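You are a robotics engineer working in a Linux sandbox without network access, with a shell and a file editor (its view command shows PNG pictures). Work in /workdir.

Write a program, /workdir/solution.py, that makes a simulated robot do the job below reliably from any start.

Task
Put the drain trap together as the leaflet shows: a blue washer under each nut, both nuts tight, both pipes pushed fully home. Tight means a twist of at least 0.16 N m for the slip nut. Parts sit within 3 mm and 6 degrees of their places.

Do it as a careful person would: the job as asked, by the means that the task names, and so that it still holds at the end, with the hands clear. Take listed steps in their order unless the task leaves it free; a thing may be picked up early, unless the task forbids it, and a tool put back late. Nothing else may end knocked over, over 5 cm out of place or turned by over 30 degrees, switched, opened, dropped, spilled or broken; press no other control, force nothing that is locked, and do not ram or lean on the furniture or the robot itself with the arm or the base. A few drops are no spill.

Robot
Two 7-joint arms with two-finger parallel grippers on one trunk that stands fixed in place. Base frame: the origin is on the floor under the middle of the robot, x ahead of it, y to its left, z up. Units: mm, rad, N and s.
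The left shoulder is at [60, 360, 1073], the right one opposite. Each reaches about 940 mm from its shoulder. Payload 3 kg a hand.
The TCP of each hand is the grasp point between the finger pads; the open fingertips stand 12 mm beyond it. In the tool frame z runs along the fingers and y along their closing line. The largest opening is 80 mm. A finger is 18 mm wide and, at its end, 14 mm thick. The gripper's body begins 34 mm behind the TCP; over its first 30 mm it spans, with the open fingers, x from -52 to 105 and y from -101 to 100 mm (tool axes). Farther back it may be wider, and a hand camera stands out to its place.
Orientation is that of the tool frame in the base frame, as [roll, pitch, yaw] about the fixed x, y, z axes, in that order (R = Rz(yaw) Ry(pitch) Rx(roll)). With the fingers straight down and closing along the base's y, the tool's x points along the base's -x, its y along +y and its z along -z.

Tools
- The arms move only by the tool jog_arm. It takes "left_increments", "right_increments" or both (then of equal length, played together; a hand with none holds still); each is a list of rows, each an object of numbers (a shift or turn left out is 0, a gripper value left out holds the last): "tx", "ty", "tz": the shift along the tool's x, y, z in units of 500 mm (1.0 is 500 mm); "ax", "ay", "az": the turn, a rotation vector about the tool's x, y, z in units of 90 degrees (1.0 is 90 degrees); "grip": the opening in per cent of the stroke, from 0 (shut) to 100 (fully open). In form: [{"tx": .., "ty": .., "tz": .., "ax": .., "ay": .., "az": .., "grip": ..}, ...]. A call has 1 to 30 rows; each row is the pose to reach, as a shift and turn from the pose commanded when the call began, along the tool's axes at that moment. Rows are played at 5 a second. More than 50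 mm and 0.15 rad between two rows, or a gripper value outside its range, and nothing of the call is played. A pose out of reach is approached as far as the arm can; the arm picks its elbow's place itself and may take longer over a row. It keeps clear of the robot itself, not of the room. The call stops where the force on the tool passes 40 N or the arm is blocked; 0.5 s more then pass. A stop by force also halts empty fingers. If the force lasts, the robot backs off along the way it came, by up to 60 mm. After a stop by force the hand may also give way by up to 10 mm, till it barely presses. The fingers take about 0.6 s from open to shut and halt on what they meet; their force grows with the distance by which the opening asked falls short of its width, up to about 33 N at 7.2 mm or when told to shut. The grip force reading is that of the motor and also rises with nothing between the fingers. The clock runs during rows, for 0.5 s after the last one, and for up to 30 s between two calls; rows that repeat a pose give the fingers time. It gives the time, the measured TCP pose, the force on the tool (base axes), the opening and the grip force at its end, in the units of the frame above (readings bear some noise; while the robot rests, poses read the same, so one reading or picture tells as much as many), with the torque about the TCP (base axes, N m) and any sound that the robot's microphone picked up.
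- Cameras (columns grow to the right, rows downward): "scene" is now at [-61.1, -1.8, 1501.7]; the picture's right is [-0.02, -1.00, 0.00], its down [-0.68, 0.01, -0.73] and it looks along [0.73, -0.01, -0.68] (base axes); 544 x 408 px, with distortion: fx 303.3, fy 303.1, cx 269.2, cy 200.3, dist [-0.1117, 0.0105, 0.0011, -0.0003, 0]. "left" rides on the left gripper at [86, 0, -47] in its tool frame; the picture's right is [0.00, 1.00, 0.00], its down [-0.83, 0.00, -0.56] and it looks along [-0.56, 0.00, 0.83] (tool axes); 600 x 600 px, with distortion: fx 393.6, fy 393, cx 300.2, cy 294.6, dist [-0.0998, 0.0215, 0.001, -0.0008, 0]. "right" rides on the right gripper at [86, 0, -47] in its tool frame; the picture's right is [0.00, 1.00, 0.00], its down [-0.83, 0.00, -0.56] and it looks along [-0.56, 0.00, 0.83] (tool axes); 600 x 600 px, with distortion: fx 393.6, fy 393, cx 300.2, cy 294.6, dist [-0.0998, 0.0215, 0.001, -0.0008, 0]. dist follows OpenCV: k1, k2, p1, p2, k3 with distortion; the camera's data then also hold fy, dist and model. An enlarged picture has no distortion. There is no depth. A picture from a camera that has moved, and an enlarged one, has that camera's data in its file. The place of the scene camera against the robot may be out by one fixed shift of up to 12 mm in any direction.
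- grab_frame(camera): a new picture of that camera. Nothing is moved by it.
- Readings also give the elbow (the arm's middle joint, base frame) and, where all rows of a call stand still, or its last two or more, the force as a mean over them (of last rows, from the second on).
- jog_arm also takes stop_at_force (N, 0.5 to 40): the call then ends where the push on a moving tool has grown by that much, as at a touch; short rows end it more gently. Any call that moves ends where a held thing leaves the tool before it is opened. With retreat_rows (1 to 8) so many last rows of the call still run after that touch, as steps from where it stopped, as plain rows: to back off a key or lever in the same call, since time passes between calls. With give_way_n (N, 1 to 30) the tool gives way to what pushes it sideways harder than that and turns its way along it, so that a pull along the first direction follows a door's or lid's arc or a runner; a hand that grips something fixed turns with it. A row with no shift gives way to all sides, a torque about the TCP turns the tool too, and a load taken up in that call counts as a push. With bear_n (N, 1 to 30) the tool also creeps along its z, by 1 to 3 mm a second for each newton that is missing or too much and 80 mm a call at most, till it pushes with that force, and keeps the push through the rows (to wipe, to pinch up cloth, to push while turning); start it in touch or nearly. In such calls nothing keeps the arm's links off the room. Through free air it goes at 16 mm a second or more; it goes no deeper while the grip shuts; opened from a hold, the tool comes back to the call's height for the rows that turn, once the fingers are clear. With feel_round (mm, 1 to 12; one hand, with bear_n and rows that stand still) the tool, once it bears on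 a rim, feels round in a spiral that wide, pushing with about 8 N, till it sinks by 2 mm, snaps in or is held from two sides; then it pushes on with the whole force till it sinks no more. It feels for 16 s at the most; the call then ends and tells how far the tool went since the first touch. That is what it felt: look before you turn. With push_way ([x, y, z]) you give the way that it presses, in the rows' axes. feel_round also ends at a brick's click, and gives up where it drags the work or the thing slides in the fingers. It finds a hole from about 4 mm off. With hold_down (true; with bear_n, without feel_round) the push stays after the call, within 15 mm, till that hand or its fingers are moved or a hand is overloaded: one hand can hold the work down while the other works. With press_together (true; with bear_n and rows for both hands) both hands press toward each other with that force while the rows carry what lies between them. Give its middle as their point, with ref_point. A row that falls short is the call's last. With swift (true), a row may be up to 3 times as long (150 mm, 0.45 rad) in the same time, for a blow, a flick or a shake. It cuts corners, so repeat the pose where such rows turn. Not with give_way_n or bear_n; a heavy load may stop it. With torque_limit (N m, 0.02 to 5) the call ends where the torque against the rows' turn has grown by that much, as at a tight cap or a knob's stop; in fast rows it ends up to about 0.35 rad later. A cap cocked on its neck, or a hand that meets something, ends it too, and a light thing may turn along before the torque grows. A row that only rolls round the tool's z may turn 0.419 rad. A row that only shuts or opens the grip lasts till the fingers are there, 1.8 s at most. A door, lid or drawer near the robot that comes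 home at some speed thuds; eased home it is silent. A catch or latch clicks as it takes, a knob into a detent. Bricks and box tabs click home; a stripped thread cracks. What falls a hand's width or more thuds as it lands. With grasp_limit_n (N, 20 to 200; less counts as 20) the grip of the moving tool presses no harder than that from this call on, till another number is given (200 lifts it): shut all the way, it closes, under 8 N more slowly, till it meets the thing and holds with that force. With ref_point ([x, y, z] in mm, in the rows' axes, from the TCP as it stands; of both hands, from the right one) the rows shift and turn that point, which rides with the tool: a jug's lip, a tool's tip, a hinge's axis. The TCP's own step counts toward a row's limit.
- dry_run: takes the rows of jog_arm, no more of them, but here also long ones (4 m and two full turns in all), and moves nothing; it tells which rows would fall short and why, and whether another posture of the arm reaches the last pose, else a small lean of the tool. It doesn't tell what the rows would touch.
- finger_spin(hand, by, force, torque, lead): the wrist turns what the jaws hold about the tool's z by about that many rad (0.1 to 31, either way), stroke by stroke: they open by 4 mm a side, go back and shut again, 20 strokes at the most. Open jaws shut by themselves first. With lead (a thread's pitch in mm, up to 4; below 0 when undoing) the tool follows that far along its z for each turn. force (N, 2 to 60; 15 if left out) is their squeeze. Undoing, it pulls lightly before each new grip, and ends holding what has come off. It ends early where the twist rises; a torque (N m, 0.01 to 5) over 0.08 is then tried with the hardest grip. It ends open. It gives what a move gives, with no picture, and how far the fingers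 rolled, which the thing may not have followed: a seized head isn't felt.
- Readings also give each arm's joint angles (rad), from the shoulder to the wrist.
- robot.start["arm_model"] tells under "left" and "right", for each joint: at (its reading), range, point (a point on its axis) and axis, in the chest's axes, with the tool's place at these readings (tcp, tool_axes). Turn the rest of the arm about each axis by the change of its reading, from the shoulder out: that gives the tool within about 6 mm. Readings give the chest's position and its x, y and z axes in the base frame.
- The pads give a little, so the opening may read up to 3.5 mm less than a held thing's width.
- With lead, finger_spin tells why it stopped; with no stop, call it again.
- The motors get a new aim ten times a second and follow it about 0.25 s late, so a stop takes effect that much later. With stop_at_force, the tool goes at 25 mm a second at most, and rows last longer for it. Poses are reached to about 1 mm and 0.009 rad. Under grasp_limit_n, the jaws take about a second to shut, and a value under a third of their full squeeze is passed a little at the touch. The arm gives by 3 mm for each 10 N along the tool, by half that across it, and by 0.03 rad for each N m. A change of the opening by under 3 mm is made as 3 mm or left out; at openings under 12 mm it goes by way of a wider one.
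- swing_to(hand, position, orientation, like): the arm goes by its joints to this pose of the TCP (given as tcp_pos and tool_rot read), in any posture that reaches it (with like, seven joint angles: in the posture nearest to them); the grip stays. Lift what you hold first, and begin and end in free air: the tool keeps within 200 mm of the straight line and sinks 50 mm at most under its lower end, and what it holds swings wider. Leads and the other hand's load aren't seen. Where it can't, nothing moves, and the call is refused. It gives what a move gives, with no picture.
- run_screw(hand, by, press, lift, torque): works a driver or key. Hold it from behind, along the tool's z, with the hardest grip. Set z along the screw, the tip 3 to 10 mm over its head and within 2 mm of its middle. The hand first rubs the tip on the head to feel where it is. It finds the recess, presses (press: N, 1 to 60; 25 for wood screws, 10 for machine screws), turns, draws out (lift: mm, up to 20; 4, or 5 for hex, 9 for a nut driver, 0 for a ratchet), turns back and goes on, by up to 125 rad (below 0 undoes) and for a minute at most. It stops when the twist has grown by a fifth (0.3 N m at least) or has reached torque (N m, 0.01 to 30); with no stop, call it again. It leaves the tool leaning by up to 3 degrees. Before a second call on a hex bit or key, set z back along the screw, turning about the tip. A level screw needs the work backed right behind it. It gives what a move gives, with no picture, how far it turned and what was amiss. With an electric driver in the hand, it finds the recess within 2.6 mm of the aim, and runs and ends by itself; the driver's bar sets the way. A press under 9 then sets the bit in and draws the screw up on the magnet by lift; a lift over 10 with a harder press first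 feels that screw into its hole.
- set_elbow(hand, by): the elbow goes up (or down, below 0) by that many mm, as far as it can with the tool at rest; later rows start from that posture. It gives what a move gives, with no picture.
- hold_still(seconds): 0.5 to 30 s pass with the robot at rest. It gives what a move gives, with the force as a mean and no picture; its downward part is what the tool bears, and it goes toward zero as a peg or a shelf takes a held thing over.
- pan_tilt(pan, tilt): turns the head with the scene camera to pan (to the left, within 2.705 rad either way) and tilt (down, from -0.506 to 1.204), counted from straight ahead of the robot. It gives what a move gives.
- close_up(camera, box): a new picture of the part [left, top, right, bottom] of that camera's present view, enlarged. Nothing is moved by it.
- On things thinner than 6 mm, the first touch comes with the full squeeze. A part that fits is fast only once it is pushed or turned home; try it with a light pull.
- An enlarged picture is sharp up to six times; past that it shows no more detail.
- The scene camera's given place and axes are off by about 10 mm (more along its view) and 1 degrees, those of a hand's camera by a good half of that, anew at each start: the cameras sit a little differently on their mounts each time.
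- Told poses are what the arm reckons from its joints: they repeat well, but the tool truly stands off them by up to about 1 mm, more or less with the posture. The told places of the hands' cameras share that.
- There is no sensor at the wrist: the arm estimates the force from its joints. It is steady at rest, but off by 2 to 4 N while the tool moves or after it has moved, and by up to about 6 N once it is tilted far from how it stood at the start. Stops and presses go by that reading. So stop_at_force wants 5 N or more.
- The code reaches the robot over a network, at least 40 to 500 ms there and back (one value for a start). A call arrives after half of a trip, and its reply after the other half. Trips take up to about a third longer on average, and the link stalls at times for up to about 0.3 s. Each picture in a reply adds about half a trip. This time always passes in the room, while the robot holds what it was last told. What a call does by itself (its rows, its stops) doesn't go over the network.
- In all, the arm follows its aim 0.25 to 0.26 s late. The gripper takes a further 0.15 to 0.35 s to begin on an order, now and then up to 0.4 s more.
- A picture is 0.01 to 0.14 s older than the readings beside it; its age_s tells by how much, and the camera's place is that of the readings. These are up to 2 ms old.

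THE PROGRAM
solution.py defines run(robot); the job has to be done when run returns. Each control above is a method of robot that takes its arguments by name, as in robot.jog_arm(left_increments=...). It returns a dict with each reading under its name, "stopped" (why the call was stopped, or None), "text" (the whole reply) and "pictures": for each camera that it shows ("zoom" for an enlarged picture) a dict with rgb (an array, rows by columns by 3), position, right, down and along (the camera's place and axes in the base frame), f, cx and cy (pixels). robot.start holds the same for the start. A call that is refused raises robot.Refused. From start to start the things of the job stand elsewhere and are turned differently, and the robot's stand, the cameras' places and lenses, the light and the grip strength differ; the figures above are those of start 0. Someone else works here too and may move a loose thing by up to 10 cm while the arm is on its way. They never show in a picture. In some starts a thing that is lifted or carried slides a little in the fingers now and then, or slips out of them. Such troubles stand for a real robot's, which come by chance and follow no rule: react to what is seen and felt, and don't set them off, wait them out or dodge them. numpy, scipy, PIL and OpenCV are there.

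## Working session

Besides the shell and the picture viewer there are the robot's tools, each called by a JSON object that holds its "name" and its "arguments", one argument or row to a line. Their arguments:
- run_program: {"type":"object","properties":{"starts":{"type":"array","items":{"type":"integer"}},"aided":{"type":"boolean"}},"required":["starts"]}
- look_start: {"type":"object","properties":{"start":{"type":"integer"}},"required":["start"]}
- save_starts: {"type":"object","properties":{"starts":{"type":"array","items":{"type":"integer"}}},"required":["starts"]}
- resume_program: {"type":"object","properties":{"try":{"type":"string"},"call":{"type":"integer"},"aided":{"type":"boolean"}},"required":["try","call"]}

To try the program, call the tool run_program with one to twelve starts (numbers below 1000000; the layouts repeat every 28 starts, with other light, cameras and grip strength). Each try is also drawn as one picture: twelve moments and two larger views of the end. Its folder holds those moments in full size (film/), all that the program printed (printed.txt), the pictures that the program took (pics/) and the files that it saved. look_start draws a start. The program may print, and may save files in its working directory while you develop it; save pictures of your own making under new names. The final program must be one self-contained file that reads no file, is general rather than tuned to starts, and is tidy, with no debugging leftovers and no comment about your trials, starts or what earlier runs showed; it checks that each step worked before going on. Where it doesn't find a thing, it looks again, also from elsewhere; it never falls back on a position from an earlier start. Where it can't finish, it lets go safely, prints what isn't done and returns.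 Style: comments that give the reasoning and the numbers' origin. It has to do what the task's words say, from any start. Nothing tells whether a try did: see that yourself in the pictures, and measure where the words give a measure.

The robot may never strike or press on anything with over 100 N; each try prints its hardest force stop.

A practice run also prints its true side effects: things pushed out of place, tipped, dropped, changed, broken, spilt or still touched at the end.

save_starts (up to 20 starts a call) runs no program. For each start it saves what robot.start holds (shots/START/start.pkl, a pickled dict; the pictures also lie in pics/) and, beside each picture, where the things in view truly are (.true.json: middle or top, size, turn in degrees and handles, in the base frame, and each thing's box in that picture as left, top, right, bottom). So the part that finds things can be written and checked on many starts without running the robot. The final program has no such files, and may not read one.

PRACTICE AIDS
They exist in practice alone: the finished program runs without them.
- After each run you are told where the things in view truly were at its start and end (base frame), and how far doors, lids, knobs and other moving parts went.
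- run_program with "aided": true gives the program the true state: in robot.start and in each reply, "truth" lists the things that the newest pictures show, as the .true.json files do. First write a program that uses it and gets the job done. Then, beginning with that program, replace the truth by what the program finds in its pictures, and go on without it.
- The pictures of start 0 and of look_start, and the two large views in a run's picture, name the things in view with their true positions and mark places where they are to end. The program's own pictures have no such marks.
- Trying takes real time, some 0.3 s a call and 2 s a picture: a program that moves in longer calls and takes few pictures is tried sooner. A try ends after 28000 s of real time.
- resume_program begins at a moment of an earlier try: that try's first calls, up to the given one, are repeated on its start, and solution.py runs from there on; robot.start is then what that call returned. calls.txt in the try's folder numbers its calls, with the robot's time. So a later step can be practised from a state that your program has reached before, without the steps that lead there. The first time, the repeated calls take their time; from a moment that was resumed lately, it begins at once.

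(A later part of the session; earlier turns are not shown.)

```bash
cd /workdir/dev; cat p3_find.py p4_arms.py
```

```text
# ---------------------------------------------------------------------------
# Finding things. Cheap cues give guesses; the edge models then have to confirm
# a guess from two places, which also rules out the drawings on the leaflet.
# ---------------------------------------------------------------------------

CONFIRMED = 0.5  # share of a model's samples on an edge; chance gives about 0.25


def colour_mask(view, mix):
    """Colour ratios, so that brightness doesn't matter. Wood has green/red 0.65, blue/red 0.4."""
    r, g, b = np.moveaxis(view.rgb + 4, 2, 0)
    if mix == BLUE:
        mask = (b > 1.2 * r) & (b > 1.08 * g) & (b - r > 10)
    elif mix == RED:
        mask = (g < 0.48 * r) & (b > 0.68 * g) & (r > 50)
    else:
        mask = (b > 0.62 * r) & (b < 1.25 * r) & (g < 1.08 * r) & (b > 1.25 * np.median(b))
    return (mask & (view.hidden == 0)).astype(np.uint8)


def circle_from(view, outline):
    """The direction, angular radius and two possible axes of a circle with this outline, or None."""
    rays = view.rays(outline)
    axes = bringing(Z, unit(rays.mean(0)))
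    flat = rays @ axes
    flat = 1000 * flat[:, :2] / flat[:, 2:]
    middle, sizes, degrees = cv2.fitEllipse(flat.astype(np.float32))
    if not min(sizes) > 0.25 * max(sizes):
        return None
    ways = about(Z, degrees)
    if abs(np.linalg.norm((flat - middle) @ ways[:2, :2] / sizes * 2, axis=1) - 1).mean() > 0.05:
        return None
    ray = axes @ unit(np.r_[middle, 1000])
    aslant, short = min(sizes) / max(sizes), axes @ ways[:, np.argmin(sizes)]
    return ray, max(sizes) / 2000, [s * np.sqrt(1 - aslant ** 2) * short - aslant * ray for s in (1, -1)]


def holes(view):
    """Round holes in white things. Light and shade vary, so many thresholds are tried."""
    found = []
    for level in range(240, 40, -12):
        outlines, family = cv2.findContours((view.rgb[..., 2] > level).astype(np.uint8),
                                            cv2.RETR_CCOMP, cv2.CHAIN_APPROX_NONE)
        for i, outline in enumerate(outlines):
            circle = family[0, i, 3] >= 0 and len(outline) > 45 and circle_from(view, outline)
            if circle and not any(np.linalg.norm(circle[0] - ray) + abs(circle[1] - size) < 0.2 * size
                                  for ray, size, _ in found):
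                found.append(circle)
    return found


def discs(view, mix):
    """Round patches of a colour."""
    mask = cv2.morphologyEx(colour_mask(view, mix), cv2.MORPH_CLOSE, np.ones((5, 5), np.uint8))
    hulls = [cv2.convexHull(outline) for outline in
             cv2.findContours(mask, cv2.RETR_EXTERNAL, cv2.CHAIN_APPROX_NONE)[0] if len(outline) > 45]
    return list(filter(None, (circle_from(view, hull) for hull in hulls if len(hull) > 7)))


def confirm(views, model, frame, pivot):
    """How well the two best views bear a pose out, and the pose that they give together."""
    shares = [fit([view], model, frame, [2, 2, 2, 3, 3, 3], (5, 2.5, 1.5), pivot)[1] for view in views]
    order = np.argsort(shares)[::-1]
    good = [views[i] for i in order if shares[i] > CONFIRMED]
    if len(good) < 2:
        return 0.0, frame
    return shares[order[0]] + shares[order[1]], fit(good, model, frame, [4, 4, 4, 6, 6, 6], (5, 4), pivot)[0]


def mouth_frame(which):
    """A mouth in the bench frame: origin on the board under the bend, y toward the high mouth."""
    return pose([0, MOUTH_SPACING / 2 * (1 if which == "high" else -1), MOUTH_HEIGHTS[which]])


def both_mouths(eye):
    rows = []
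    for which in MOUTH_HEIGHTS:
        place = mouth_frame(which)[:3, 3]
        rows.append(MOUTH.edges(eye - place))
        rows[-1][:, 0] += place
    return np.concatenate(rows)


def find_bench(views):
    """The bench frame from a pair of mouths at the right spacing and heights, or None."""
    rims = []
    for view in views:
        for ray, size, axes in holes(view):
            if max(axis[2] for axis in axes) > 0.9:
                first = pose(view.eye + ray * MOUTH.inner[0, 0] / size + RECESS * Z)
                frame, share = fit([view], MOUTH.edges, first, [15, 15, 15, 0, 0, 0])
                if share > 0.8 * CONFIRMED:
                    rims.append((share, frame[:3, 3]))
    rims = [rim for _, rim in sorted(rims, key=lambda entry: -entry[0])]
    step, tried, best = MOUTH_HEIGHTS["high"] - MOUTH_HEIGHTS["low"], [], (0.0, None)
    for high in rims:
        for low in rims:
            dx, dy, dz = high - low
            origin = (high + low) / 2 - Z * np.mean(list(MOUTH_HEIGHTS.values()))
            if (abs(np.hypot(dx, dy) - MOUTH_SPACING) < 8 and abs(dz - step) < 10
                    and all(np.linalg.norm(origin - other) > 3 for other in tried)):
                tried.append(origin)
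                frame = pose(origin, rotation(Z * np.arctan2(-dx, dy)))
                frame = fit(views, both_mouths, frame, [4, 4, 4, 0, 0, 4], (6, 4, 3))[0]
                best = max(best, (confirm(views, both_mouths, frame, 133 * Z)[0], frame), key=first_item)
    return best[1]


# Where loose parts are looked for, in the bench frame: the board and as far round it as the arms reach.
SEARCH_LOW, SEARCH_HIGH = np.array([-330, -560]), np.array([210, 560])


def rests(kind, frame, scene, doubt):
    """Whether a part so placed would lie on something, neither in the air nor sunk in."""
    skin = carry(frame, kind.skin)
    place = carry(inverse(scene.bench), skin[0])[:2]
    floor, trap = scene.over_floor(skin).min(), scene.from_trap(skin).min()
    on_the_floor = abs(floor) < doubt and trap > -doubt
    on_the_trap = floor > -doubt and trap < doubt and abs(frame[2, 2]) > 0.7
    return (on_the_floor or on_the_trap) and (place > SEARCH_LOW).all() and (place < SEARCH_HIGH).all()


def round_guesses(kind, view, circles):
    """Poses, either way up, for a part whose hole (white ones) or outline (washers) was seen."""
    radius, level = {NUT: (20.5, 18.5), TAILPIECE: (17.15, 108), RED_WASHER: (22, 11), BLUE_WASHER: (23, 4)}[kind]
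    for ray, size, axes in circles:
        seen = view.eye + ray * radius / size
        axes = [Z, -Z] + [side * axis for axis in axes for side in (1, -1) if axis[2] < 0.98 and kind is not TAILPIECE]
        for axis in axes:
            if axis[2] > 0 or kind is not BLUE_WASHER:  # which is alike on both sides
                yield pose(seen - level * axis, bringing(Z, axis))


def pipe_guesses(kind, views, scene, ups):
    """Poses of a pipe with one of some directions up, likeliest first: its core is white, and its sides aren't."""
    cell, found = 4, []
    xs, ys = (np.arange(a, b, cell) for a, b in zip(SEARCH_LOW, SEARCH_HIGH))
    masks = [colour_mask(view, WHITE).astype(np.float32) for view in views]

    @functools.cache
    def whiteness(level, room):
        """How well the views agree that a level's cells are white, where they have room from trap and leaflet."""
        points, white, seen = carry(scene.bench, grid(xs, ys, [level])).reshape(len(xs), len(ys), 3), 0, 0
        for view, mask in zip(views, masks):
            at = view.project(points)
            white, seen = white + view.sample(at, mask) * view.shows(at), seen + view.shows(at)
        return cv2.blur((white / np.maximum(seen, 2)) ** 2 * (scene.distance(points, scene.loose) > room), (5, 5))

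    def mean_whiteness(points, room=-np.inf):
        """Of some points, for each cell that they can be shifted to."""
        return sum(np.roll(whiteness(2 * cell * round(k / 2), room), (-round(i), -round(j)), (0, 1))
                   for i, j, k in points / cell) / len(points)

    line = ELBOW.line[2::4] if kind is ELBOW else np.arange(12, 100, 12)[:, None] * Z
    for up, floor in itertools.product(ups, (0, -BOARD_THICKNESS, PEG_HEIGHT)):
        stance, peaks = turned(pose(-kind.middle), bringing(up, Z), 0 * Z), []
        stance = shifted(stance, Z * (floor - carry(stance, kind.skin)[:, 2].min()))
        core = carry(stance, line)
        sides = (core[::2, None] + 32 * spokes(8)).reshape(-1, 3)
        sides = sides[Part(kind, stance).distance(sides) > 8]
        for yaw in range(0, 360, 10):
            match = mean_whiteness(core @ about(Z, yaw).T, 0) - mean_whiteness(sides @ about(Z, yaw).T)
            i, j = np.unravel_index(match.argmax(), match.shape)
            peaks.append((match.max(), scene.bench @ pose([xs[i], ys[j], 0], about(Z, yaw)) @ stance))
        found += [peak for i, peak in enumerate(peaks) if peak[0] >= max(0.3, peaks[i - 1][0], peaks[i - 35][0])]
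    return [frame for _, frame in sorted(found, key=first_item, reverse=True)]


def find_pipe(kind, views, scene):
    """The score and pose of a lying tailpiece or of the elbow, which mostly stands or lies flat but can rest anyhow."""
    best, anyhow = (0.0, None), [unit(up) for up in grid(*3 * [span(1, 1)]) if up.any()]
    for ups in ([Z], [Y, -Y], anyhow) if kind is ELBOW else ([Y],):
        for guess in pipe_guesses(kind, views, scene, ups)[:12]:
            for loose, reaches in (([6, 6, 6, 8, 8, 8], (9, 7, 5, 4)),  # the wide reach draws in one that is propped up
                                   ([15, 15, 15, 25, 25, 25], (24, 20, 16, 12, 9, 6, 4))):
                frame, share = fit(views, kind.edges, guess, loose, reaches, kind.middle)
                if share > 0.8 * CONFIRMED and rests(kind, frame, scene, 15):
                    best = max(best, confirm(views, kind.edges, frame, kind.middle), key=first_item)
        if best[0] > 1.55:  # one leg alone gives up to 1.4
            break
    return best


def in_its_mouth(views, scene, kind, which):
    """The score and pose of a pipe that stands in its mouth, where white on white gives no cue."""
    seat, best = scene.seat(kind, which), (0.0, None)
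    for view in views:
        frame = search(view, kind.edges, [seat] if kind.symmetric else spun(seat), np.zeros((1, 3)), 5.0)
        model = outline([Part(kind, frame)], scene.fitted)
        frame = fit(views, model, frame, [1, 1, 2, 4, 4, 10], (12, 9, 6, 4), SOCKET * Z)[0]
        best = max(best, confirm(views, model, frame, kind.middle), key=first_item)
        if best[0] or kind.symmetric:
            break
    return best


def find_parts(views, scene, wanted):
    """The loose parts as (kind, pose), at most as many of a kind as the list wanted names."""
    white_holes, found = [holes(view) for view in views], []
    for kind in dict.fromkeys(wanted):
        if kind in PIPES.values():
            found.append((*find_pipe(kind, views, scene), kind))
        for view, circles in zip(views, white_holes) if kind is not ELBOW else ():
            circles = circles if kind.mix == WHITE else discs(view, kind.mix)
            guesses = [fit([view], kind.edges, frame, [15, 15, 15, 8, 8, 0], pivot=kind.middle)
                       for frame in round_guesses(kind, view, circles) if rests(kind, frame, scene, 60)]
            found += [(*confirm(views, kind.edges, frame, kind.middle), kind)
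                      for frame, share in guesses if share > CONFIRMED and rests(kind, frame, scene, 15)]
    found += [(*in_its_mouth(views, scene, kind, which), kind) for which, kind in PIPES.items()
              if kind in wanted and scene.stacks[which][-1].kind is NUT]
    parts = []
    for score, frame, kind in sorted(filter(first_item, found), key=first_item, reverse=True):
        middle = carry(frame, kind.middle)
        # Any two straight edges give a third of a pipe's outline, so more is asked of a pipe.
        if ((score > 1.35 or kind not in PIPES.values()) and rests(kind, frame, scene, 7)
                and all(np.linalg.norm(other.middle - middle) > 6 for other in scene.fitted if other.kind is kind)
                and sum(other is kind for other, _ in parts) < wanted.count(kind)
                and all(np.linalg.norm(carry(place, other.middle) - middle) > 25 for other, place in parts)):
            parts.append((kind, frame))
    return parts


def find_in_hand(view, tool, part, scene):
    """The pose and share of a held part, which can slide between the pads and turn about their closing line."""
    model, pivot = outline([part], scene.parts), (inverse(part.frame) @ tool)[:3, 3]
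    loose = [2, 2, 2, 4, 4, 0 if part.kind.symmetric else 4]
    frame, share = fit([view], model, part.frame, loose, pivot=pivot)
    # A pose that is far off is only tried if no near one fits well, and has to fit clearly better.
    for swings, slides, handicap in ((span(27, 9), span(12, 1), 0), (span(63, 9), span(24, 1.5), 0.1)):
        for swing in swings:
            frames = [turned(part.frame, about(tool[:3, 1], swing + more), tool[:3, 3]) for more in span(3, 3)]
            slid = search(view, model, frames, grid(slides, [0], slides) @ tool[:3, :3].T, 3.0)
            slid, seen = fit([view], model, slid, loose, pivot=pivot)
            if seen - handicap > share:
                frame, share = slid, seen - handicap
        if share > 0.7:
            break
    return frame, share


# ---------------------------------------------------------------------------
# The arms
# ---------------------------------------------------------------------------

DOWN = np.diag([-1.0, 1, -1])  # fingers down, camera toward the robot
STROKE = 80.0
SIDE = {"left": 1, "right": -1}
ROW_KEYS = ("tx", "ty", "tz", "ax", "ay", "az")  # in units of 500 mm and of 90 degrees


class Trouble(Exception):
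    """A step did not work out."""


class Askew(Trouble):
    """A part doesn't sit right, but all is still where it is believed to be."""


def attitude(yaw, lean=0.0):
    """The tool's axes: turned about the vertical, and leaning its camera side down."""
    return about(Z, yaw) @ about(Y, -lean) @ DOWN


class Arm:
    def __init__(self, robot, readings, hand):
        self.robot, self.readings, self.hand, self.side = robot, readings, hand, SIDE[hand]
        model = robot.start["arm_model"][hand]
        joints, way = np.array(model["point"]), np.array(model["tool_axes"])[2]
        self.shoulder = joints[0] + readings["chest position"]
        self.length = np.linalg.norm(joints[3] - joints[0]) + np.linalg.norm(joints[4] - joints[3])
        to_tcp = np.array(model["tcp"]) - joints[4]
        self.wrist_back = to_tcp @ way
        self.wrist_aside = np.linalg.norm(np.cross(to_tcp, way))
        self.aim, self.doubt = self.tool, 0.3  # the commanded pose, from which rows count, and its variance (mm²)
        self.mount = self.told_mount = inverse(self.tool) @ told_frame(robot.start["pictures"][hand])

    # Readings

    @property
    def tool(self):
        axes = Rotation.from_euler("xyz", self.readings[self.hand + "_tool_rot"]).as_matrix()
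        return pose(self.readings[self.hand + "_tcp_pos"], axes)

    @property
    def opening(self):
        return self.readings[self.hand + "_opening"]

    def call(self, control, **arguments):
        reply = getattr(self.robot, control)(**arguments)
        self.readings.update(reply)
        return reply

    def picture(self):
        return self.call("grab_frame", camera=self.hand)["pictures"][self.hand]

    def calibrate(self, pictures):
        mount, share = find_mount(pictures, self.told_mount, self.opening)
        if share > CONFIRMED:
            self.mount = mount

    def view(self, picture, tool, opening):
        view = View(picture, tool @ self.mount)
        hide_fingers(view, tool, opening)
        return view

    def look(self):
        return self.view(self.picture(), self.tool, self.opening)

    # Reach

    def bearing(self, point):
        """The direction from the shoulder to a point, in degrees."""
        return np.degrees(np.arctan2(point[1] - self.shoulder[1], point[0] - self.shoulder[0]))

    def wrist(self, tool):
        """The wrist stands beside the tool's axis, on the shoulder's side when the arm is stretched."""
        way = tool[:3, 2]
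        back = tool[:3, 3] - self.wrist_back * way
        home = self.shoulder - back
        return back + self.wrist_aside * unit(home - (home @ way) * way)

    def slack(self, tool):
        """How many mm the arm could still stretch."""
        return self.length - np.linalg.norm(self.wrist(tool) - self.shoulder)

    def yaw(self, tool):
        """The turn about the tool's axis, counted so that it never crosses the last joint's stop."""
        x = bringing(tool[:3, 2], -Z) @ tool[:3, 0]
        middle = self.bearing(tool[:3, 3]) - 45 * self.side  # the joint's range is lopsided by 45 degrees
        return middle + (np.degrees(np.arctan2(-x[1], -x[0])) - middle + 180) % 360 - 180

    def roll(self, tool):
        """Roughly how far the last joint is from the middle of its range of +-164 degrees."""
        return self.yaw(tool) - self.bearing(tool[:3, 3]) + 45 * self.side

    def reaches(self, tool, slack=6):
        return self.slack(tool) > slack and abs(self.roll(tool)) < 150

    def drawn_in(self, tool):
        """The pose, brought as much nearer to the shoulder as the arm needs."""
        home = unit((self.shoulder - tool[:3, 3]) * [1, 1, 0])
        return shifted(tool, home * max(5 - self.slack(tool), 0))

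    # Motion

    def line(self, start, end, step=40.0, turn=7.5):
        """Poses along a straight line; the default steps stay within a row's 50 mm and 0.15 rad."""
        yaws = self.yaw(start), self.yaw(end)
        tilts = [rotation_vector(bringing(-Z, tool[:3, 2])) for tool in (start, end)]
        degrees = abs(yaws[1] - yaws[0]) + np.degrees(np.linalg.norm(tilts[1] - tilts[0]))
        count = int(max(gap(start, end)[0] / step, degrees / turn)) + 1
        return [pose(start[:3, 3] + s * (end[:3, 3] - start[:3, 3]),
                     rotation(tilts[0] + s * (tilts[1] - tilts[0])) @ attitude(yaws[0] + s * (yaws[1] - yaws[0])))
                for s in np.arange(1, count + 1) / count]

    def route(self, corners, start=None, **steps):
        corners = [self.aim if start is None else start] + list(corners)
        return [tool for a, b in zip(corners, corners[1:]) for tool in self.line(a, b, **steps)]

    def rows(self, tools, opening=None):
        back, rows = inverse(self.aim), []
        for tool in tools:
            step = back @ tool
            values = np.r_[step[:3, 3] / 500, rotation_vector(step) / (np.pi / 2)]
            rows.append(dict(zip(ROW_KEYS, values.tolist())))
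            if opening is not None:
                rows[-1]["grip"] = float(np.clip(100 * opening / STROKE, 0, 100))
        return rows

    def play(self, rows, **options):
        """Returns why the call stopped early, or None."""
        stopped = self.call("jog_arm", **{self.hand + "_increments": rows}, **options)["stopped"]
        values = np.array([rows[-1][key] for key in ROW_KEYS])
        aim = self.aim @ pose(500 * values[:3], rotation(np.pi / 2 * values[3:]))
        if stopped or max(gap(aim, self.tool)) > 5:  # the robot goes on from where it is
            self.aim, self.doubt = self.tool, 0.3
        else:
            # Each move misses its aim by a fresh 0.3 mm, and the record's axes may be out by 0.005 rad:
            # after a long move the measured place says more about the aim, after a short one the record.
            self.doubt += 0.01 + (0.005 * gap(aim, self.aim)[0]) ** 2
            trust = self.doubt / (self.doubt + 0.3 ** 2)
            self.aim, self.doubt = shifted(aim, trust * (self.tool - aim)[:3, 3]), self.doubt * (1 - trust)
        return stopped

    def tuck_in(self):
        """While the hand lies level, the arm's elbow wanders outward, to where furniture may stand."""
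        if self.side * (self.readings[self.hand + "_elbow"][1] - self.shoulder[1]) > 110:
            self.call("set_elbow", hand=self.hand, by=300)
            self.aim, self.doubt = self.tool, 0.3

    def move(self, *corners, opening=None, **steps):
        """Go through free air. The last pose is repeated so that the arm settles before it is read."""
        for way in (corners, corners[-1:]):
            tools = self.route(way, **steps)
            while tools:
                self.tuck_in()
                now, tools = tools[:29], tools[29:]
                stopped = self.play(self.rows(now + now[-1:], opening))
                if stopped:
                    raise Trouble(f"the {self.hand} hand did not get through: {stopped}")
            if max(gap(self.tool, corners[-1])) < 6:
                return
        raise Trouble(f"the {self.hand} hand fell short of its aim")

    def feel(self, tool, force, step=3.0):
        """Creep toward a pose; True if something was met on the way."""
        tools = self.route([tool], step=max(step, gap(self.aim, tool)[0] / 28))
        return self.play(self.rows(tools + tools[-1:]), stop_at_force=force) is not None

    def grip(self, opening):
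        self.play(self.rows([self.aim], opening))

    def can_follow(self, *corners):
        """Ask the robot itself, which also knows its other joints' stops and its own body."""
        tools = self.route(corners, step=150, turn=35)
        try:
            return "every row is in reach" in self.robot.dry_run(
                **{self.hand + "_increments": self.rows(tools[:30])})["text"]
        except self.robot.Refused:
            return False
```

```bash
cd /workdir/dev; cat p5_plan.py
```

```text
# ---------------------------------------------------------------------------
# The scene as it is believed to be, and planning in it
# ---------------------------------------------------------------------------


class Part:
    def __init__(self, kind, frame):
        self.kind, self.frame = kind, frame

    @property
    def middle(self):
        return carry(self.frame, self.kind.middle)

    @property
    def fallen(self):
        return angle(self.frame[:3, 2], Z) > 40

    def distance(self, points):
        return self.kind.distance(carry(inverse(self.frame), points))

    def solid(self, points):
        return self.kind.solid(carry(inverse(self.frame), points))


def outline(parts, others):
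    """The edge model of some parts as one body, in the first one's frame, less what others hide."""
    def model(eye):
        eye, rows = carry(parts[0].frame, eye), []
        for part in parts:
            edges = placed(part.kind.edges(carry(inverse(part.frame), eye)), part.frame)
            for other in others:
                if other is not part and np.linalg.norm(other.middle - part.middle) < 160:
                    edges = unhidden(edges, eye, other.solid)
            rows.append(edges)
        return placed(np.concatenate(rows), inverse(parts[0].frame))
    return model


# Points on the hand's surface in the tool frame, from the robot's data and from pictures of it.
PAD = np.array([p for p in grid(span(8.8, 0.8), [0], np.arange(-5, 12.1, 0.5)) if abs(p[0]) + p[2] < 18.7])
PAD_MIDDLE = 3.4
FINGER = np.r_[grid([-6.6, 6.6], [0, 14.3], [12]), grid([-8.8, 0, 8.8], [0, 14.3], [-5, 9.5]),
               grid([-11, 0, 11], [26.3], [-21, -30])]
HAND = np.r_[grid([-22, 0, 22], span(100, 20), [-34]), grid([-31, 31], span(100, 20), [-60, -80, -100]),
             grid([75, 105], [-13, 13], [-34, -65]), grid([52], [-13, 13], [-62]),  # the camera and its strut
             grid([-37, -52], [-15, 15], [-35, -72]),
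             np.concatenate([r * spokes(16) + z * Z for r, z in ((45, -105), (60, -130), (60, -160))])]
LENS = np.array([[86.0, 0, -47]])
WRIST_RADIUS = 65.0


def finger_points(opening):
    one = FINGER + Y * opening / 2
    return np.r_[one, one * [1, -1, 1]]


def from_hand(points, width):
    """Distance to a hand whose fingers open and shut on a part of that width, in its tool frame."""
    p = np.concatenate([points[..., :1], abs(points[..., 1:2]), points[..., 2:]], -1)
    return np.minimum.reduce([box_distance(p, (-11, width / 2, -34), (11, width / 2 + 35, 12)),
                              box_distance(p, (-31, -100, -105), (31, 100, -34)),
                              box_distance(p, (-52, -15, -72), (105, 15, -34)),
                              cylinder_distance(p, WRIST_RADIUS, -270, -105)])


class Scene:
    def __init__(self, bench):
        self.bench, self.loose = bench, []
        self.levels = [bench[2, 3]]  # the board's height, by each look at the bend
        # Each mouth, with what has been fitted to it so far.
        self.stacks = {which: [Part(MOUTH, bench @ mouth_frame(which))] for which in MOUTH_HEIGHTS}

    @property
    def fitted(self):
        return self.stacks["low"] + self.stacks["high"]

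    @property
    def parts(self):
        return self.loose + self.fitted

    def base(self, kind, which):
        """What a part is fitted to. The tailpiece has some play, so for the red washer it counts alone."""
        stack = self.stacks[which]
        return [part for part in stack if part.kind is TAILPIECE] if kind is RED_WASHER else stack

    def seat(self, kind, which):
        """Where a part belongs in the finished trap."""
        if kind is RED_WASHER:
            frames = [part.frame for part in self.base(kind, which)] + [self.seat(TAILPIECE, which)]
            return frames[0] @ pose((TAILPIECE.height - SPIGOT) * Z)
        depth = {BLUE_WASHER: RECESS, NUT: NUT_SEATS}.get(kind, SOCKET)
        return self.stacks[which][0].frame @ pose(-depth * Z, about(Z, -90))  # the outlet points away

    def under(self, part):
        """What a part lies on at a mouth. It is taken from there as it was put there, with the fingers at the rim."""
        return [other for other in self.fitted if other.distance(part.middle) < 12]

    def free_place(self, body=10 * Z):
        """The place in the middle of the board's near half, where both hands reach, with most room for a body."""
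        places = carry(self.bench, grid([-150, -125], span(50, 10), [0]))
        return pose(places[self.distance(places[:, None] + body).min(1).argmax()])

    def over_floor(self, points):
        """Distance to what things lie on: table, board and the two pairs of rails."""
        p = carry(inverse(self.bench), points)
        p[..., 1] = abs(p[..., 1])
        return np.minimum.reduce([p[..., 2] + BOARD_THICKNESS, box_distance(p, (-200, -260, -50), (100, 260, 0)),
                                  box_distance(p, (-157, 96, 0), (-93, 124, RAIL_HEIGHT))])

    def from_trap(self, points, spared=()):
        """Distance to the cradle, the two pegs beside it, the bend and what is fitted to it."""
        p = carry(inverse(self.bench), points)
        found = [box_distance(p, (-34, -82, 0), (34, 82, 64)), box_distance(p, (-25, -82, 0), (25, 82, 80))]
        found += [cylinder_distance(p - (20, aside, 0), 16, 0, PEG_HEIGHT) for aside in (200, -160)]
        found += [cylinder_distance(p - mouth_frame(which)[:3, 3], MOUTH.radius, -100, -16) for which in self.stacks]
        return np.minimum.reduce(found + [part.distance(points) for part in self.fitted if part not in spared])

    def distance(self, points, spared=()):
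        """Distance to all but the floor. The leaflet stands 130 mm or more behind the bend, leaning back."""
        leaflet = (carry(inverse(self.bench), points) - 130 * X) @ [-0.94, 0, 0.34]
        return np.minimum.reduce([leaflet, self.from_trap(points, spared)]
                                 + [part.distance(points) for part in self.loose if part not in spared])

    def room(self, arm, tools, opening, spared=()):
        """For each pose, how many mm the hand has to spare beyond the doubt in the models.

        The fingers may touch the spared parts, and come right down to the floor.
        """
        def free(points):
            return np.minimum(self.over_floor(points), self.distance(points))

        fingers, wrists = carry_each(tools, finger_points(opening)), np.array([arm.wrist(tool) for tool in tools])
        floor = self.over_floor(fingers).min(1)
        return np.minimum.reduce([np.where(floor > 0, np.inf, floor), self.distance(fingers, spared).min(1) - 1.5,
                                  free(carry_each(tools, HAND)).min(1) - 3, free(wrists) - WRIST_RADIUS])

    def way(self, arm, end, opening, load=None):
        """The lowest clear way to a pose: up, across and down. load: points of a held part (tool frame)."""
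        below = finger_points(opening) if load is None else np.r_[finger_points(opening), load]

        def room(tools):
            tools = [arm.drawn_in(tool) for tool in tools]
            points = carry_each(tools, below)
            return min(self.room(arm, tools, opening).min(), self.distance(points).min(), self.over_floor(points).min())

        def in_the_open(tool):
            """The nearest pose on the same level that has nothing above it; the outlet overhangs."""
            for shift in [0 * X] + [far * way for far in (25, 50, 80, 120) for way in spokes(12)]:
                out = shifted(tool, shift)
                if (arm.reaches(out, 0) or not shift.any()) and room(arm.route([out, shifted(out, 180 * Z)], tool, step=20)) > 2:
                    return out
            return tool

        first, last = in_the_open(arm.aim), in_the_open(end)
        for level in min(first[2, 3], last[2, 3]) + np.arange(0, 400, 20):
            a, b = (shifted(tool, Z * max(level - tool[2, 3], 0)) for tool in (first, last))
            if room([a] + arm.line(a, b, 12, 5)) > 15:
                tools = arm.route([first, a, b], step=35) + arm.route([last, end], b, step=18)  # arrive slowly
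                return [arm.drawn_in(tool) for tool in tools[:-1]] + [end]
        raise Trouble(f"the {arm.hand} hand has no clear way")


PLAY = 8.0    # how much wider than a part the fingers open to let go of it
HOVER = 50.0  # from this far over a grasp, the hand's camera has the part in the middle of its picture


def over(tool, height=HOVER):
    """The pose from which the fingers come down round a part without brushing it."""
    closing = tool[:3, 1]
    return shifted(tool, height * (Z - (Z @ closing) * closing))


def ring_hold(lean, lowest, band):
    """The tool in a ring's frame: the pads end at the height lowest, and meet the band with their middle."""
    axes = attitude(0, lean)
    pad = PAD @ axes.T
    rise = lowest - pad[:, 2].min()
    meeting = (pad[:, 2] + rise >= band[0]) & (pad[:, 2] + rise <= band[1])
    return pose([-pad[meeting, 0].mean(), 0, rise], axes)


def pipe_hold(point, axes):
    return pose(point - PAD_MIDDLE * axes[:, 2], axes)


def holds(kind):
    """The ways to hold a part, as (the tool in the part's frame, a cost).

    The mouths lie at the limit of an upright hand's reach. Leaning about the
    closing line gains reach and leaves the grip as it is.
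    """
    leans = range(-40, 41, 5)
    if kind is BLUE_WASHER:  # it has to stand out under the fingertips to enter its recess
        return [(ring_hold(lean, 1.5, (2, 6)), (lean / 12) ** 2) for lean in leans]
    if kind is RED_WASHER:
        return [(ring_hold(lean, 6, (SPIGOT, 13)), (lean / 15) ** 2) for lean in leans]
    if kind is NUT:  # held high, the hand passes over the other mouth
        return [(ring_hold(lean, lowest, (0, 18)), (lean / 15) ** 2 + lowest / 6)
                for lean in leans for lowest in (4, 7, 10)]
    if kind is TAILPIECE:  # just under the flange; the steep leans are for one that lies
        return [(pipe_hold(85 * Z, attitude(0, lean)), (lean / 25 - 0.6) ** 2) for lean in range(-80, 81, 10)]
    # With the camera low beyond the outlet, it sees the elbow's lower end and the mouth.
    return [(pipe_hold(np.array([60, 0, ELBOW.level]), about(X, tilt) @ attitude(180, lean)),
             abs(lean - 25) / 10 + abs(tilt) / 15) for lean in (15, 25, 35) for tilt in range(-40, 41, 10)]


def spun(frame):
    return [frame @ pose(axes=about(Z, spin)) for spin in range(0, 360, 10)]


def stances(kind, frame):
    """The poses that count as the same for a part."""
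    return spun(frame) if kind.symmetric else [frame]


@functools.cache
def any_holds(kind):
    """Ways to hold a part from all sides, for one that has fallen over."""
    if kind in PIPES.values():
        stations = ([pose(z * Z) for z in (15, 35, 55, 85)] if kind is TAILPIECE else
                    [pose(z * Z) for z in (15, 35, 55)]
                    + [pose(ELBOW.outlet - back * X, about(Y, 90)) for back in (15, 35, 55)])
        found = [frame @ pipe_hold(0 * Z, attitude(0, side * lean)) for station in stations for frame in spun(station)
                 for lean in (50, 70, 90, 110, 130) for side in (1, -1)]
    else:
        found = [frame @ ring_hold(lean, 1, (0, kind.height - SPIGOT * (kind is RED_WASHER and side[2, 2] < 0)))
                 for side in (pose(), kind.swap) for frame in spun(side) for lean in range(-90, 91, 10)]
    body = np.r_[HAND, finger_points(kind.width + 2 * PLAY)]
    clear = kind.distance(carry_each(found, body)).min(1) > 2
    in_sight = kind.distance(carry_each(found, LENS))[:, 0] > 40  # any nearer, it fills the picture
    return np.array(found)[clear & in_sight]


def apart(kind, hold, others, room=6):
    """For each of the other holds, whether a second hand can take it while the first one has its hold."""
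    body = np.r_[HAND, finger_points(kind.width), finger_points(kind.width + 2 * PLAY)]
    others = inverse(hold) @ np.reshape(others, (-1, 4, 4))
    facing = others[:, 2, 2] < 0.1  # so that each hand backs away from the other
    facing[facing] = np.minimum(*(from_hand(carry_each(frames, body), kind.width).min(1)
                                  for frames in (others[facing], np.linalg.inv(others[facing])))) > room
    return facing


def costs(scene, arm, tools, opening, spared, rise=HOVER):
    """How awkward it is to come down to each of these poses; infinite where it can't be done."""
    result = np.full(len(tools), np.inf)
    near = [i for i, tool in enumerate(tools) if tool[2, 2] < -0.1 and arm.reaches(tool) and arm.reaches(over(tool, rise))]
    if near:
        steps = [over(tools[i], height) for i in near for height in range(0, 160, 25)]
        for i, rooms in zip(near, scene.room(arm, steps, opening, spared).reshape(len(near), -1)):
            room, roofed = rooms[:3].min(), rooms.min() < 2  # under a roof the hand has to come in from the side
            if room > 0:
                slack = min(arm.slack(tools[i]), arm.slack(over(tools[i], rise)))
                twist = arm.yaw(tools[i]) - arm.bearing(tools[i][:3, 3])
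                result[i] = (max(12 - room, 0) / 5) ** 2 + (max(30 - slack, 0) / 15) ** 2 + (twist / 80) ** 2 + 2 * roofed
    return result


def goals(scene, arm, kind, which, hold, rise=40):
    """The spins with which a part so held can be set on its seat, best first, each after its cost."""
    spins, seat = stances(kind, pose()), scene.seat(kind, which)
    each = costs(scene, arm, [seat @ spin @ hold for spin in spins], kind.width + PLAY, scene.stacks[which],
                 ENTRY[kind] + rise)
    return [(each[i], spins[i]) for i in np.argsort(each) if each[i] < np.inf]


def approaches(scene, arm, part, tools):
    """Those of some tool poses in which a part can be grasped, as (cost, the tool, opening)."""
    for opening, extra in ((part.kind.width + 2 * PLAY, 0), (part.kind.width + PLAY, 1)):
        each = costs(scene, arm, tools, opening, [part] + scene.under(part))
        each += (5 * np.array(tools)[:, 2, 1]) ** 2 * part.kind.symmetric  # a finger that is lower meets the table
        yield from ((each[i] + extra, tools[i], opening) for i in np.flatnonzero(each < np.inf))


Grasp = collections.namedtuple("Grasp", "cost part arm tool opening goal")


def grasps(scene, arms, parts, which):
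    """Grasps that suit both where a part lies and where it goes, best first."""
    kind, found = parts[0].kind, []
    for hold, cost in sorted(holds(kind), key=lambda entry: entry[1]):
        if found and cost > found[0].cost + 1:
            break
        for arm in arms:
            for there, spin in goals(scene, arm, kind, which, hold)[:1]:
                for part in parts:
                    tools = [frame @ hold for frame in stances(kind, part.frame)]
                    found += [Grasp(cost + there + here, part, arm, tool, opening, scene.seat(kind, which) @ spin @ hold)
                              for here, tool, opening in approaches(scene, arm, part, tools)]
        found.sort(key=first_item)
    return found


def onward_holds(scene, arm, other, kind, which, more):
    """An arm's holds, best first, from which a part can be fitted after so many more hand-overs."""
    if not more:
        found = [(cost + there, hold) for hold, cost in holds(kind)
                 for there, _ in goals(scene, arm, kind, which, hold)[:1]]
        return np.reshape([spin @ hold for _, hold in sorted(found, key=first_item)[:12]
                           for spin in stances(kind, pose())], (-1, 4, 4))
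    merit = np.zeros(len(any_holds(kind)))
    for rank, hold in enumerate(onward_holds(scene, other, arm, kind, which, more - 1)[:36]):
        merit += apart(kind, hold, any_holds(kind)) / (rank + 1)
    return any_holds(kind)[np.argsort(-merit)[:np.count_nonzero(merit)]]


def any_grasps(scene, arms, parts, which):
    """Grasps that merely get a part off the table, best first: upright, and with few hand-overs to follow."""
    kind, found = parts[0].kind, []
    for arm, other in (arms, arms[::-1]):
        best = [Grasp(cost + (angle(tool[:3, 2], -Z) / 25) ** 2 + (10 * tool[2, 1]) ** 2, part, arm, tool, opening, None)
                for part in parts for cost, tool, opening in approaches(scene, arm, part, part.frame @ any_holds(kind))]
        onward = [onward_holds(scene, other, arm, kind, which, more) for more in (0, 1) if best]
        for grasp in sorted(best, key=first_item)[:40]:
            once, twice = (apart(kind, inverse(grasp.part.frame) @ grasp.tool, holds).any() for holds in onward)
            found.append(grasp._replace(cost=grasp.cost + (0 if once else 4 if twice else 10)))
    return sorted(found, key=first_item)


def meetings(scene, giver, held, taker, hold):
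    """Poses of a part, over the middle of the board's near half, in which both hands can hold it; best first."""
    place, found = carry(scene.bench, [-165, 0, 300]), []
    facing = bringing(unit(held[:3, 2] - hold[:3, 2]), taker.side * Y)  # each hand stays on its own side
    for degrees in range(0, 360, 20):
        axes = about(Y, degrees) @ facing
        frame = pose(place - axes @ (held[:3, 3] + hold[:3, 3]) / 2, axes)
        tools = {giver: frame @ held, taker: frame @ hold}
        if all(tool[2, 2] < 0.2 and arm.reaches(tool) and scene.room(arm, [tool], STROKE)[0] > 15
               for arm, tool in tools.items()):
            found.append((sum((arm.roll(tool) / 90) ** 2 + tool[2, 2] for arm, tool in tools.items()), frame))
    return [frame for _, frame in sorted(found, key=first_item)]


def strokes(scene, arms, which):
    """Ways to turn a nut, best first: (cost, arm, hold, spin at a stroke's start, degrees in a stroke)."""
    found = []
    for arm in arms:
        for hold, cost in holds(NUT):
            tools = [frame @ hold for frame in stances(NUT, scene.seat(NUT, which))]
            each = costs(scene, arm, tools, NUT.width + PLAY, scene.stacks[which], NUT_SEATS)
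            for steps in (4, 6, 9, 12):
                worst = np.max([np.roll(each, i) for i in range(steps + 1)], 0)
                if worst.min() < np.inf:
                    found.append((cost + worst.min() + 30 / steps, arm, hold, 10 * worst.argmin(), 10 * steps))
    return sorted(found, key=first_item)


def rake_pose(scene, arm, pipe, hold, ring, shift):
    """The best pose of the tool in which a held pipe can draw a ring along by the shift, or None.

    The pipe stands aslant, so that the lowest part of its rim dips into the
    ring's hole until it spans the hole, or nearly its own width.
    """
    chord = np.sqrt(PIPE_END ** 2 - min(ring.kind.bore, PIPE_END - 1.5) ** 2)  # from the pipe's axis
    hole, along, found = ring.middle + Z * ring.kind.height / 2, np.linspace(0, 1, 8)[:, None] * shift, []
    for heading, slant in grid(range(0, 360, 20), (20, 30, 40, 50)):
        axes = about(Z, heading) @ about(Y, slant)
        frames = spun(pose(hole - chord * axes[:, 0], axes))
        each = costs(scene, arm, [frame @ hold for frame in frames], pipe.width, [], 25)
        for i in np.flatnonzero(each < np.inf):
            tools = [shifted(frames[i] @ hold, step) for step in along]
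            skin = carry(frames[i], pipe.skin) + along[:, None]
            room = min(scene.room(arm, tools, pipe.width).min(), scene.distance(skin, [ring]).min())
            if room > 3 and scene.over_floor(skin).min() > 3 and arm.reaches(tools[-1]):
                found.append((each[i] + abs(slant - 30) / 20 + 20 / room, tools[0]))
    return min(found, key=first_item)[1] if found else None
```

```bash
cd /workdir/dev; sed -n 1,320p p6_job.py
```

```text
# ---------------------------------------------------------------------------
# The job
# ---------------------------------------------------------------------------

# The leaflet's steps. Of a pair the low mouth goes first, while the hand still clears the high one.
# The elbow turns freely in its mouth, so its direction is checked when all else is done.
STEPS = [("fit", BLUE_WASHER, "low"), ("fit", BLUE_WASHER, "high"),
         ("fit", NUT, "low"), ("tighten", NUT, "low"), ("fit", NUT, "high"), ("tighten", NUT, "high"),
         ("fit", TAILPIECE, "high"), ("fit", ELBOW, "low"), ("fit", RED_WASHER, "high"), ("align", ELBOW, "low")]
ATTEMPTS = 7
AMPLE = 10.0  # mm of room round the hand; a fitted pipe may lean by half of that
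SQUEEZE = 14.0  # mm by which the fingers are told to close past a part: their full force
TOUCH = 7.0  # N: just over the force reading's error in motion
PUSH = 11.0  # N: with the stop's delay about 15, and a pipe begins to slide in the fingers at 25
TWIST = 0.4  # N m: the 0.16 that is asked for, and room for the reading's error of 0.2


class Load:
    """A part in a hand. hold is the tool's pose in the part's frame, home where the part can be put down."""

    def __init__(self, part, arm, home):
        self.part, self.kind, self.arm, self.home = part, part.kind, arm, home
        self.found(part.frame, 0)

    def found(self, frame, share):
        self.part.frame, self.hold, self.share = frame, inverse(frame) @ self.arm.tool, share

    def follow(self):
        self.part.frame = self.arm.tool @ inverse(self.hold)

    @property
    def skin(self):
        return carry(inverse(self.hold), self.kind.skin)

    @property
    def held(self):
        return abs(self.arm.opening - (self.kind.width - 1.5)) < 3  # the pads give by about 1.5 mm


def level(part):
    """One picture gives a tilt to a degree or two; a part with under five lies flat."""
    axis = part.frame[:3, 2]
    if part.kind.symmetric and abs(axis[2]) > 0.996:
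        part.frame = turned(part.frame, bringing(axis, np.sign(axis[2]) * Z), part.middle)


class Job:
    def __init__(self, robot):
        readings = dict(robot.start)
        self.robot, self.arms = robot, [Arm(robot, readings, hand) for hand in HANDS]
        self.scene, self.load, self.todo = None, None, list(STEPS)
        self.failures = collections.Counter()

    # Getting about

    def other(self, arm):
        return self.arms[arm is self.arms[0]]

    def park(self, arm):
        aside = pose(arm.shoulder + [400, 70 * arm.side, 40], DOWN)
        if gap(arm.aim, aside)[0] > 20:
            arm.move(*self.scene.way(arm, aside, STROKE), opening=STROKE)

    def make_room(self, arm, tool):
        """The other arm steps aside, unless it is two hands' widths away."""
        other = self.other(arm)
        if min(arm.side * (end[1, 3] - other.aim[1, 3]) for end in (arm.aim, tool)) < 390 or self.load:
            self.park(other)

    def can_reach(self, arm, *tools):
        for tool in tools:
            self.make_room(arm, tool)
        return arm.can_follow(*tools)

    def travel(self, arm, tool, opening=None):
        self.make_room(arm, tool)
        skin = self.load.skin if self.load else None
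        arm.move(*self.scene.way(arm, tool, max(opening or 0, arm.opening), skin), opening=opening)

    def rise(self, arm, height=HOVER):
        arm.move(arm.drawn_in(over(arm.aim, height)), step=13)

    # Looking

    def first_look(self):
        """Calibrate the cameras and find the bend, from well above anything on a table."""
        shots = {arm: [(self.robot.start["pictures"][arm.hand], arm.tool, arm.opening)] for arm in self.arms}
        for ahead, aside, yaw in ((620, 230, 15), (700, 330, 50), (620, 170, -10), (740, 400, 80)):
            views = []
            for arm in sorted(self.arms, key=lambda arm: arm.side * arm.aim[1, 3]):
                arm.move(pose([ahead, aside * arm.side, 1140], attitude(-yaw * arm.side)), opening=STROKE)
            for arm in self.arms:
                shots[arm].append((arm.picture(), arm.tool, arm.opening))
                arm.calibrate([picture for picture, _, _ in shots[arm]])
                views += [arm.view(*shot) for shot in shots[arm][1:]]
            bench = find_bench(views) if len(views) > 2 else None
            if bench is not None:
                self.scene = Scene(bench)
                return views
        raise Trouble("the trap bend was not found")

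    def survey(self, views=()):
        """Find the parts that are still loose, looking from more and more places until all are found."""
        views, wanted = list(views), [kind for action, kind, _ in self.todo if action == "fit"]
        places = [(-170, 200, 380, 15), (-30, 290, 340, 70), (-150, 60, 330, 0), (0, 150, 330, 90),
                  (-150, 330, 380, -20), (-300, 200, 380, 0)]
        for ahead, aside, above, yaw in places[bool(views):] if wanted else []:
            for arm in sorted(self.arms, key=lambda arm: -arm.aim[0, 3]):
                place = carry(self.scene.bench, [ahead, aside * arm.side, above])
                self.travel(arm, arm.drawn_in(pose(place, attitude(-yaw * arm.side))), STROKE)
                views.append(arm.look())
            if len(views) > 2:
                self.scene.loose = [Part(*found) for found in find_parts(views, self.scene, wanted)]
                if len(self.scene.loose) == len(wanted):
                    break

    def measure(self, views, parts, doubt, tilt):
        """Refit some parts as one body that may be out by doubt (mm) and tilt (degrees).

        Returns the share of its outline that is seen, or 0 if it isn't there.
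        """
        kind, before = parts[0].kind, parts[0].frame
        model = outline(parts, self.scene.parts + ([self.load.part] if self.load else []))
        frame = search(views[-1], model, [before], grid(span(doubt, 1), span(doubt, 1), span(2, 2)), 3.0)
        loose = 3 * [min(doubt, 2)] + [tilt, tilt, 0 if kind.symmetric else tilt]
        frame, share = fit(views, model, frame, loose, pivot=kind.middle)
        if share < CONFIRMED:
            return 0
        for part in parts:
            part.frame = frame @ inverse(before) @ part.frame
        return share

    def look_at_mouth(self, view, which):
        """The bend has some play in its cradle. It keeps its height, of which one picture is unsure by 2 mm."""
        scene, stack = self.scene, self.scene.stacks[which]
        if not self.measure([view], stack, 5, 0):
            return False
        scene.levels.append(stack[0].frame[2, 3] - MOUTH_HEIGHTS[which])
        scene.bench[2, 3] = np.mean(scene.levels)
        for part in stack:
            part.frame = shifted(part.frame, Z * (scene.bench[2, 3] - scene.levels[-1]))
        return True

    def check_ends(self, view, part, share):
        """From afar, a part that has fallen over can be taken the wrong way round."""
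        frame, part.frame = part.frame, part.frame @ part.kind.swap
        if self.measure([view], [part], 6, 4) > share + 0.02:
            raise Askew(f"the {part.kind.name} lies the other way round")
        part.frame = frame

    def look_at_load(self):
        """Measure the hold anew."""
        load, view = self.load, self.load.arm.look()
        if not load.held:
            raise Trouble(f"the {load.kind.name} is not in the fingers")
        load.follow()
        frame, share = find_in_hand(view, load.arm.tool, load.part, self.scene)
        if share < 0.7 * CONFIRMED:
            raise Trouble(f"the {load.kind.name} is not seen in the fingers")
        load.found(frame, share)
        return view

    def held_the_right_way(self):
        """Look at a new load. Only from as near as this does the chamfer surely tell the elbow's ends apart."""
        load, view = self.load, self.look_at_load()
        if load.kind is ELBOW:
            frame, share = find_in_hand(view, load.arm.tool, Part(ELBOW, load.part.frame @ ELBOW.swap), self.scene)
            if share > load.share + 0.1:  # the nearer end's rim makes a quarter of the outline
                load.found(frame, share)
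                return False
        return True

    def look_at_elbow(self, arm, elbow):
        """Let go in its mouth, the elbow tips toward its outlet by up to 4 degrees, and it turns freely."""
        view, seat, rim = arm.look(), self.scene.seat(ELBOW, "low"), SOCKET * Z
        frames = [seat @ turned(pose(), about(Z, self.swing(elbow) + more) @ about(Y, tip), rim)
                  for more in span(30, 1) for tip in (1, 3.5)]
        elbow.frame = search(view, outline([elbow], self.scene.parts), frames, grid(*3 * [span(1.5, 1.5)]), 3.0)
        return self.measure([view], [elbow], 1, 3)

    def swing(self, elbow):
        """By how many degrees the outlet points aside."""
        outlet = (inverse(self.scene.seat(ELBOW, "low")) @ elbow.frame)[:3, 0]
        return np.degrees(np.arctan2(outlet[1], outlet[0]))

    def seated(self, part, which):
        """Whether a part sits as it should when let go: a nut on top of its thread, the others home."""
        off, pipe = inverse(self.scene.seat(part.kind, which)) @ part.frame, part.kind in PIPES.values()
        aside = np.hypot(*carry(off, SOCKET * Z * pipe)[:2])
        above = off[2, 3] - (NUT_SEATS - NUT_RESTS) * (part.kind is NUT)
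        # The pipes lean by up to 4 degrees in their mouths. A washer that hangs on its rim leans by nearly 4.
        return angle(off[:3, 2], Z) < (7 if pipe else 2.5) and aside < 4 and -12 < above < 2.5

    # Handling

    def choose_grasp(self, parts, which):
        """The best grasp that the arm can follow; if possible one that needs no hand-over."""
        kind = parts[0].kind
        for part in parts:
            level(part)
        for plan in (grasps, any_grasps):
            for grasp in plan(self.scene, self.arms, parts, which)[:40]:
                onward = [] if grasp.goal is None else [shifted(grasp.goal, (ENTRY[kind] + 20) * Z), grasp.goal]
                if self.can_reach(grasp.arm, over(grasp.tool), grasp.tool, over(grasp.tool), *onward):
                    return grasp
        raise Trouble(f"no grasp reaches the {kind.name}")

    def take(self, parts, which):
        """Get one of some like parts into a hand, with a firm hold that suits the mouth."""
        kind, grasp = parts[0].kind, self.choose_grasp(parts, which)
        self.pick(grasp.part, which, grasp.arm, grasp.tool, grasp.opening)
        hold = self.load.hold
        if not self.held_the_right_way() or grasp.goal is None:
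            if not any(self.hand_over(which) for _ in range(ATTEMPTS)):
                raise Trouble(f"the {kind.name} could not be brought into a fitting hold")
        elif gap(hold, self.load.hold)[0] > 0.4 * kind.height:
            self.put_back()
            raise Askew(f"the {kind.name} has slid to the fingertips")

    def pick(self, part, which, arm, tool, opening):
        kind, hold = part.kind, inverse(part.frame) @ tool
        self.travel(arm, over(tool), opening)
        for height in (20, None):
            view = arm.look()
            share = self.measure([view], [part], 6, 4)
            if height and part.fallen:
                self.check_ends(view, part, share)
            if not share:
                raise Trouble(f"the {kind.name} is no longer where it was seen")
            level(part)
            if height:
                arm.move(over(part.frame @ hold, height), step=10)
        if kind not in PIPES.values() and self.seated(part, which):
            raise Askew(f"from near by, the {kind.name} sits right after all")
        tool = part.frame @ hold
        for _ in range(16):  # on the trap, the fingers have to shut above what the part lies on
            if self.scene.from_trap(carry(tool, finger_points(kind.width - 2))).min() < 1:
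                tool = shifted(tool, Z / 4)
        if arm.feel(tool, TOUCH, 5) and gap(arm.tool, tool)[0] > np.clip(kind.height / 3, 3, 6):
            raise Trouble(f"the fingers met something beside the {kind.name}")
        arm.grip(kind.width - SQUEEZE)
        self.load = Load(part, arm, self.scene.free_place() if part.fallen else part.frame)
        if not self.load.held:
            raise Trouble(f"the fingers did not close on the {kind.name}")
        self.scene.loose.remove(part)
        if not self.lift():
            raise Askew(f"the {kind.name} is on its thread already")

    def lift(self):
        """Raise the load. A nut that has caught a thread brings the bend along; it is then set down again."""
        load, arm, scene, start = self.load, self.load.arm, self.scene, self.load.arm.aim
        load.follow()
        threads = [which for which, stack in scene.stacks.items() if stack[0] in scene.under(load.part)
                   and load.kind is NUT and angle(load.part.frame[:3, 2], Z) < 15]
        arm.move(arm.drawn_in(shifted(start, HOVER * Z)), step=13)  # straight up, off a peg or a mouth
        load.follow()
        if not threads or self.look_at_mouth(arm.look(), threads[0]):
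            return True
        arm.feel(start, PUSH)
        self.release()
        load.part.frame = shifted(scene.seat(NUT, threads[0]), Z * (NUT_SEATS - NUT_RESTS))
        return False

    def hand_over(self, which):
        """Pass the load to the other hand. True if that one can then fit it."""
        load, kind, giver = self.load, self.load.kind, self.load.arm
        taker, opening, behind = self.other(giver), kind.width + 2 * PLAY, pose(-130 * Z)
        self.park(taker)
        choices = (onward_holds(self.scene, taker, giver, kind, which, more) for more in range(4))
        plans = ((frame, hold, more) for more, choice in enumerate(choices)
                 for hold in choice[apart(kind, load.hold, choice)][:24]
                 for frame in meetings(self.scene, giver, load.hold, taker, hold)[:6])
        for frame, hold, more in plans:
            if giver.can_follow(frame @ load.hold):
                if gap(giver.aim, frame @ load.hold)[0] > 100:  # it may still stand in the taker's way
                    self.travel(giver, frame @ load.hold)
                if taker.can_follow(frame @ hold @ behind, frame @ hold):
                    break
        else:
            raise Trouble(f"the other hand can't take the {kind.name} over")
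        self.travel(giver, frame @ load.hold)
        try:
            taker.move(*self.scene.way(taker, frame @ hold @ behind, STROKE), opening=opening)
            self.look_at_load()
            if not apart(kind, load.hold, hold, 2)[0]:
                raise Trouble(f"the {kind.name} has slid too far to be handed over")
            taker.move(load.part.frame @ hold @ pose(-40 * Z), step=18)
            if taker.feel(load.part.frame @ hold, PUSH, 5):
                raise Trouble(f"the second hand met something beside the {kind.name}")
            taker.grip(kind.width - SQUEEZE)
            taken = Load(load.part, taker, self.scene.free_place())
            if not taken.held:
                raise Trouble(f"the second hand did not close on the {kind.name}")
            self.load = taken
        finally:
            spare = self.other(self.load.arm)
            spare.grip(opening)
            spare.move(spare.aim @ behind, step=18)
        return self.held_the_right_way() and not more

    def release(self):
        load, self.load = self.load, None
        load.follow()
        self.scene.loose.append(load.part)
        opening = load.kind.width + PLAY  # and wider as far as there is room, or a flange may catch
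        while (opening + PLAY <= min(load.kind.width + 4 * PLAY, STROKE)
               and self.scene.room(load.arm, [over(load.arm.aim, 3)], opening + PLAY, [load.part])[0] > 0):
            opening += PLAY
        load.arm.grip(opening)
        self.rise(load.arm)

    def put_back(self):
        """Set the load down at its home or, if the hold doesn't allow that, as flat as it can on a free place."""
        load, arm, scene = self.load, self.load.arm, self.scene
        tools = [frame @ load.hold for frame in stances(load.kind, load.home)]
        each = costs(scene, arm, tools, load.kind.width + PLAY, scene.fitted)
        tools = [tools[each.argmin()]] if each.min() < np.inf else []
        body = np.r_[load.skin, finger_points(STROKE), HAND + 5 * Z]
        leaning = [pose(axes=attitude(0, lean)) for lean in (0, 15, -20, -40)]
        for tool in sorted(leaning, key=lambda tool: np.ptp(carry(tool, load.skin)[:, 2])):
```

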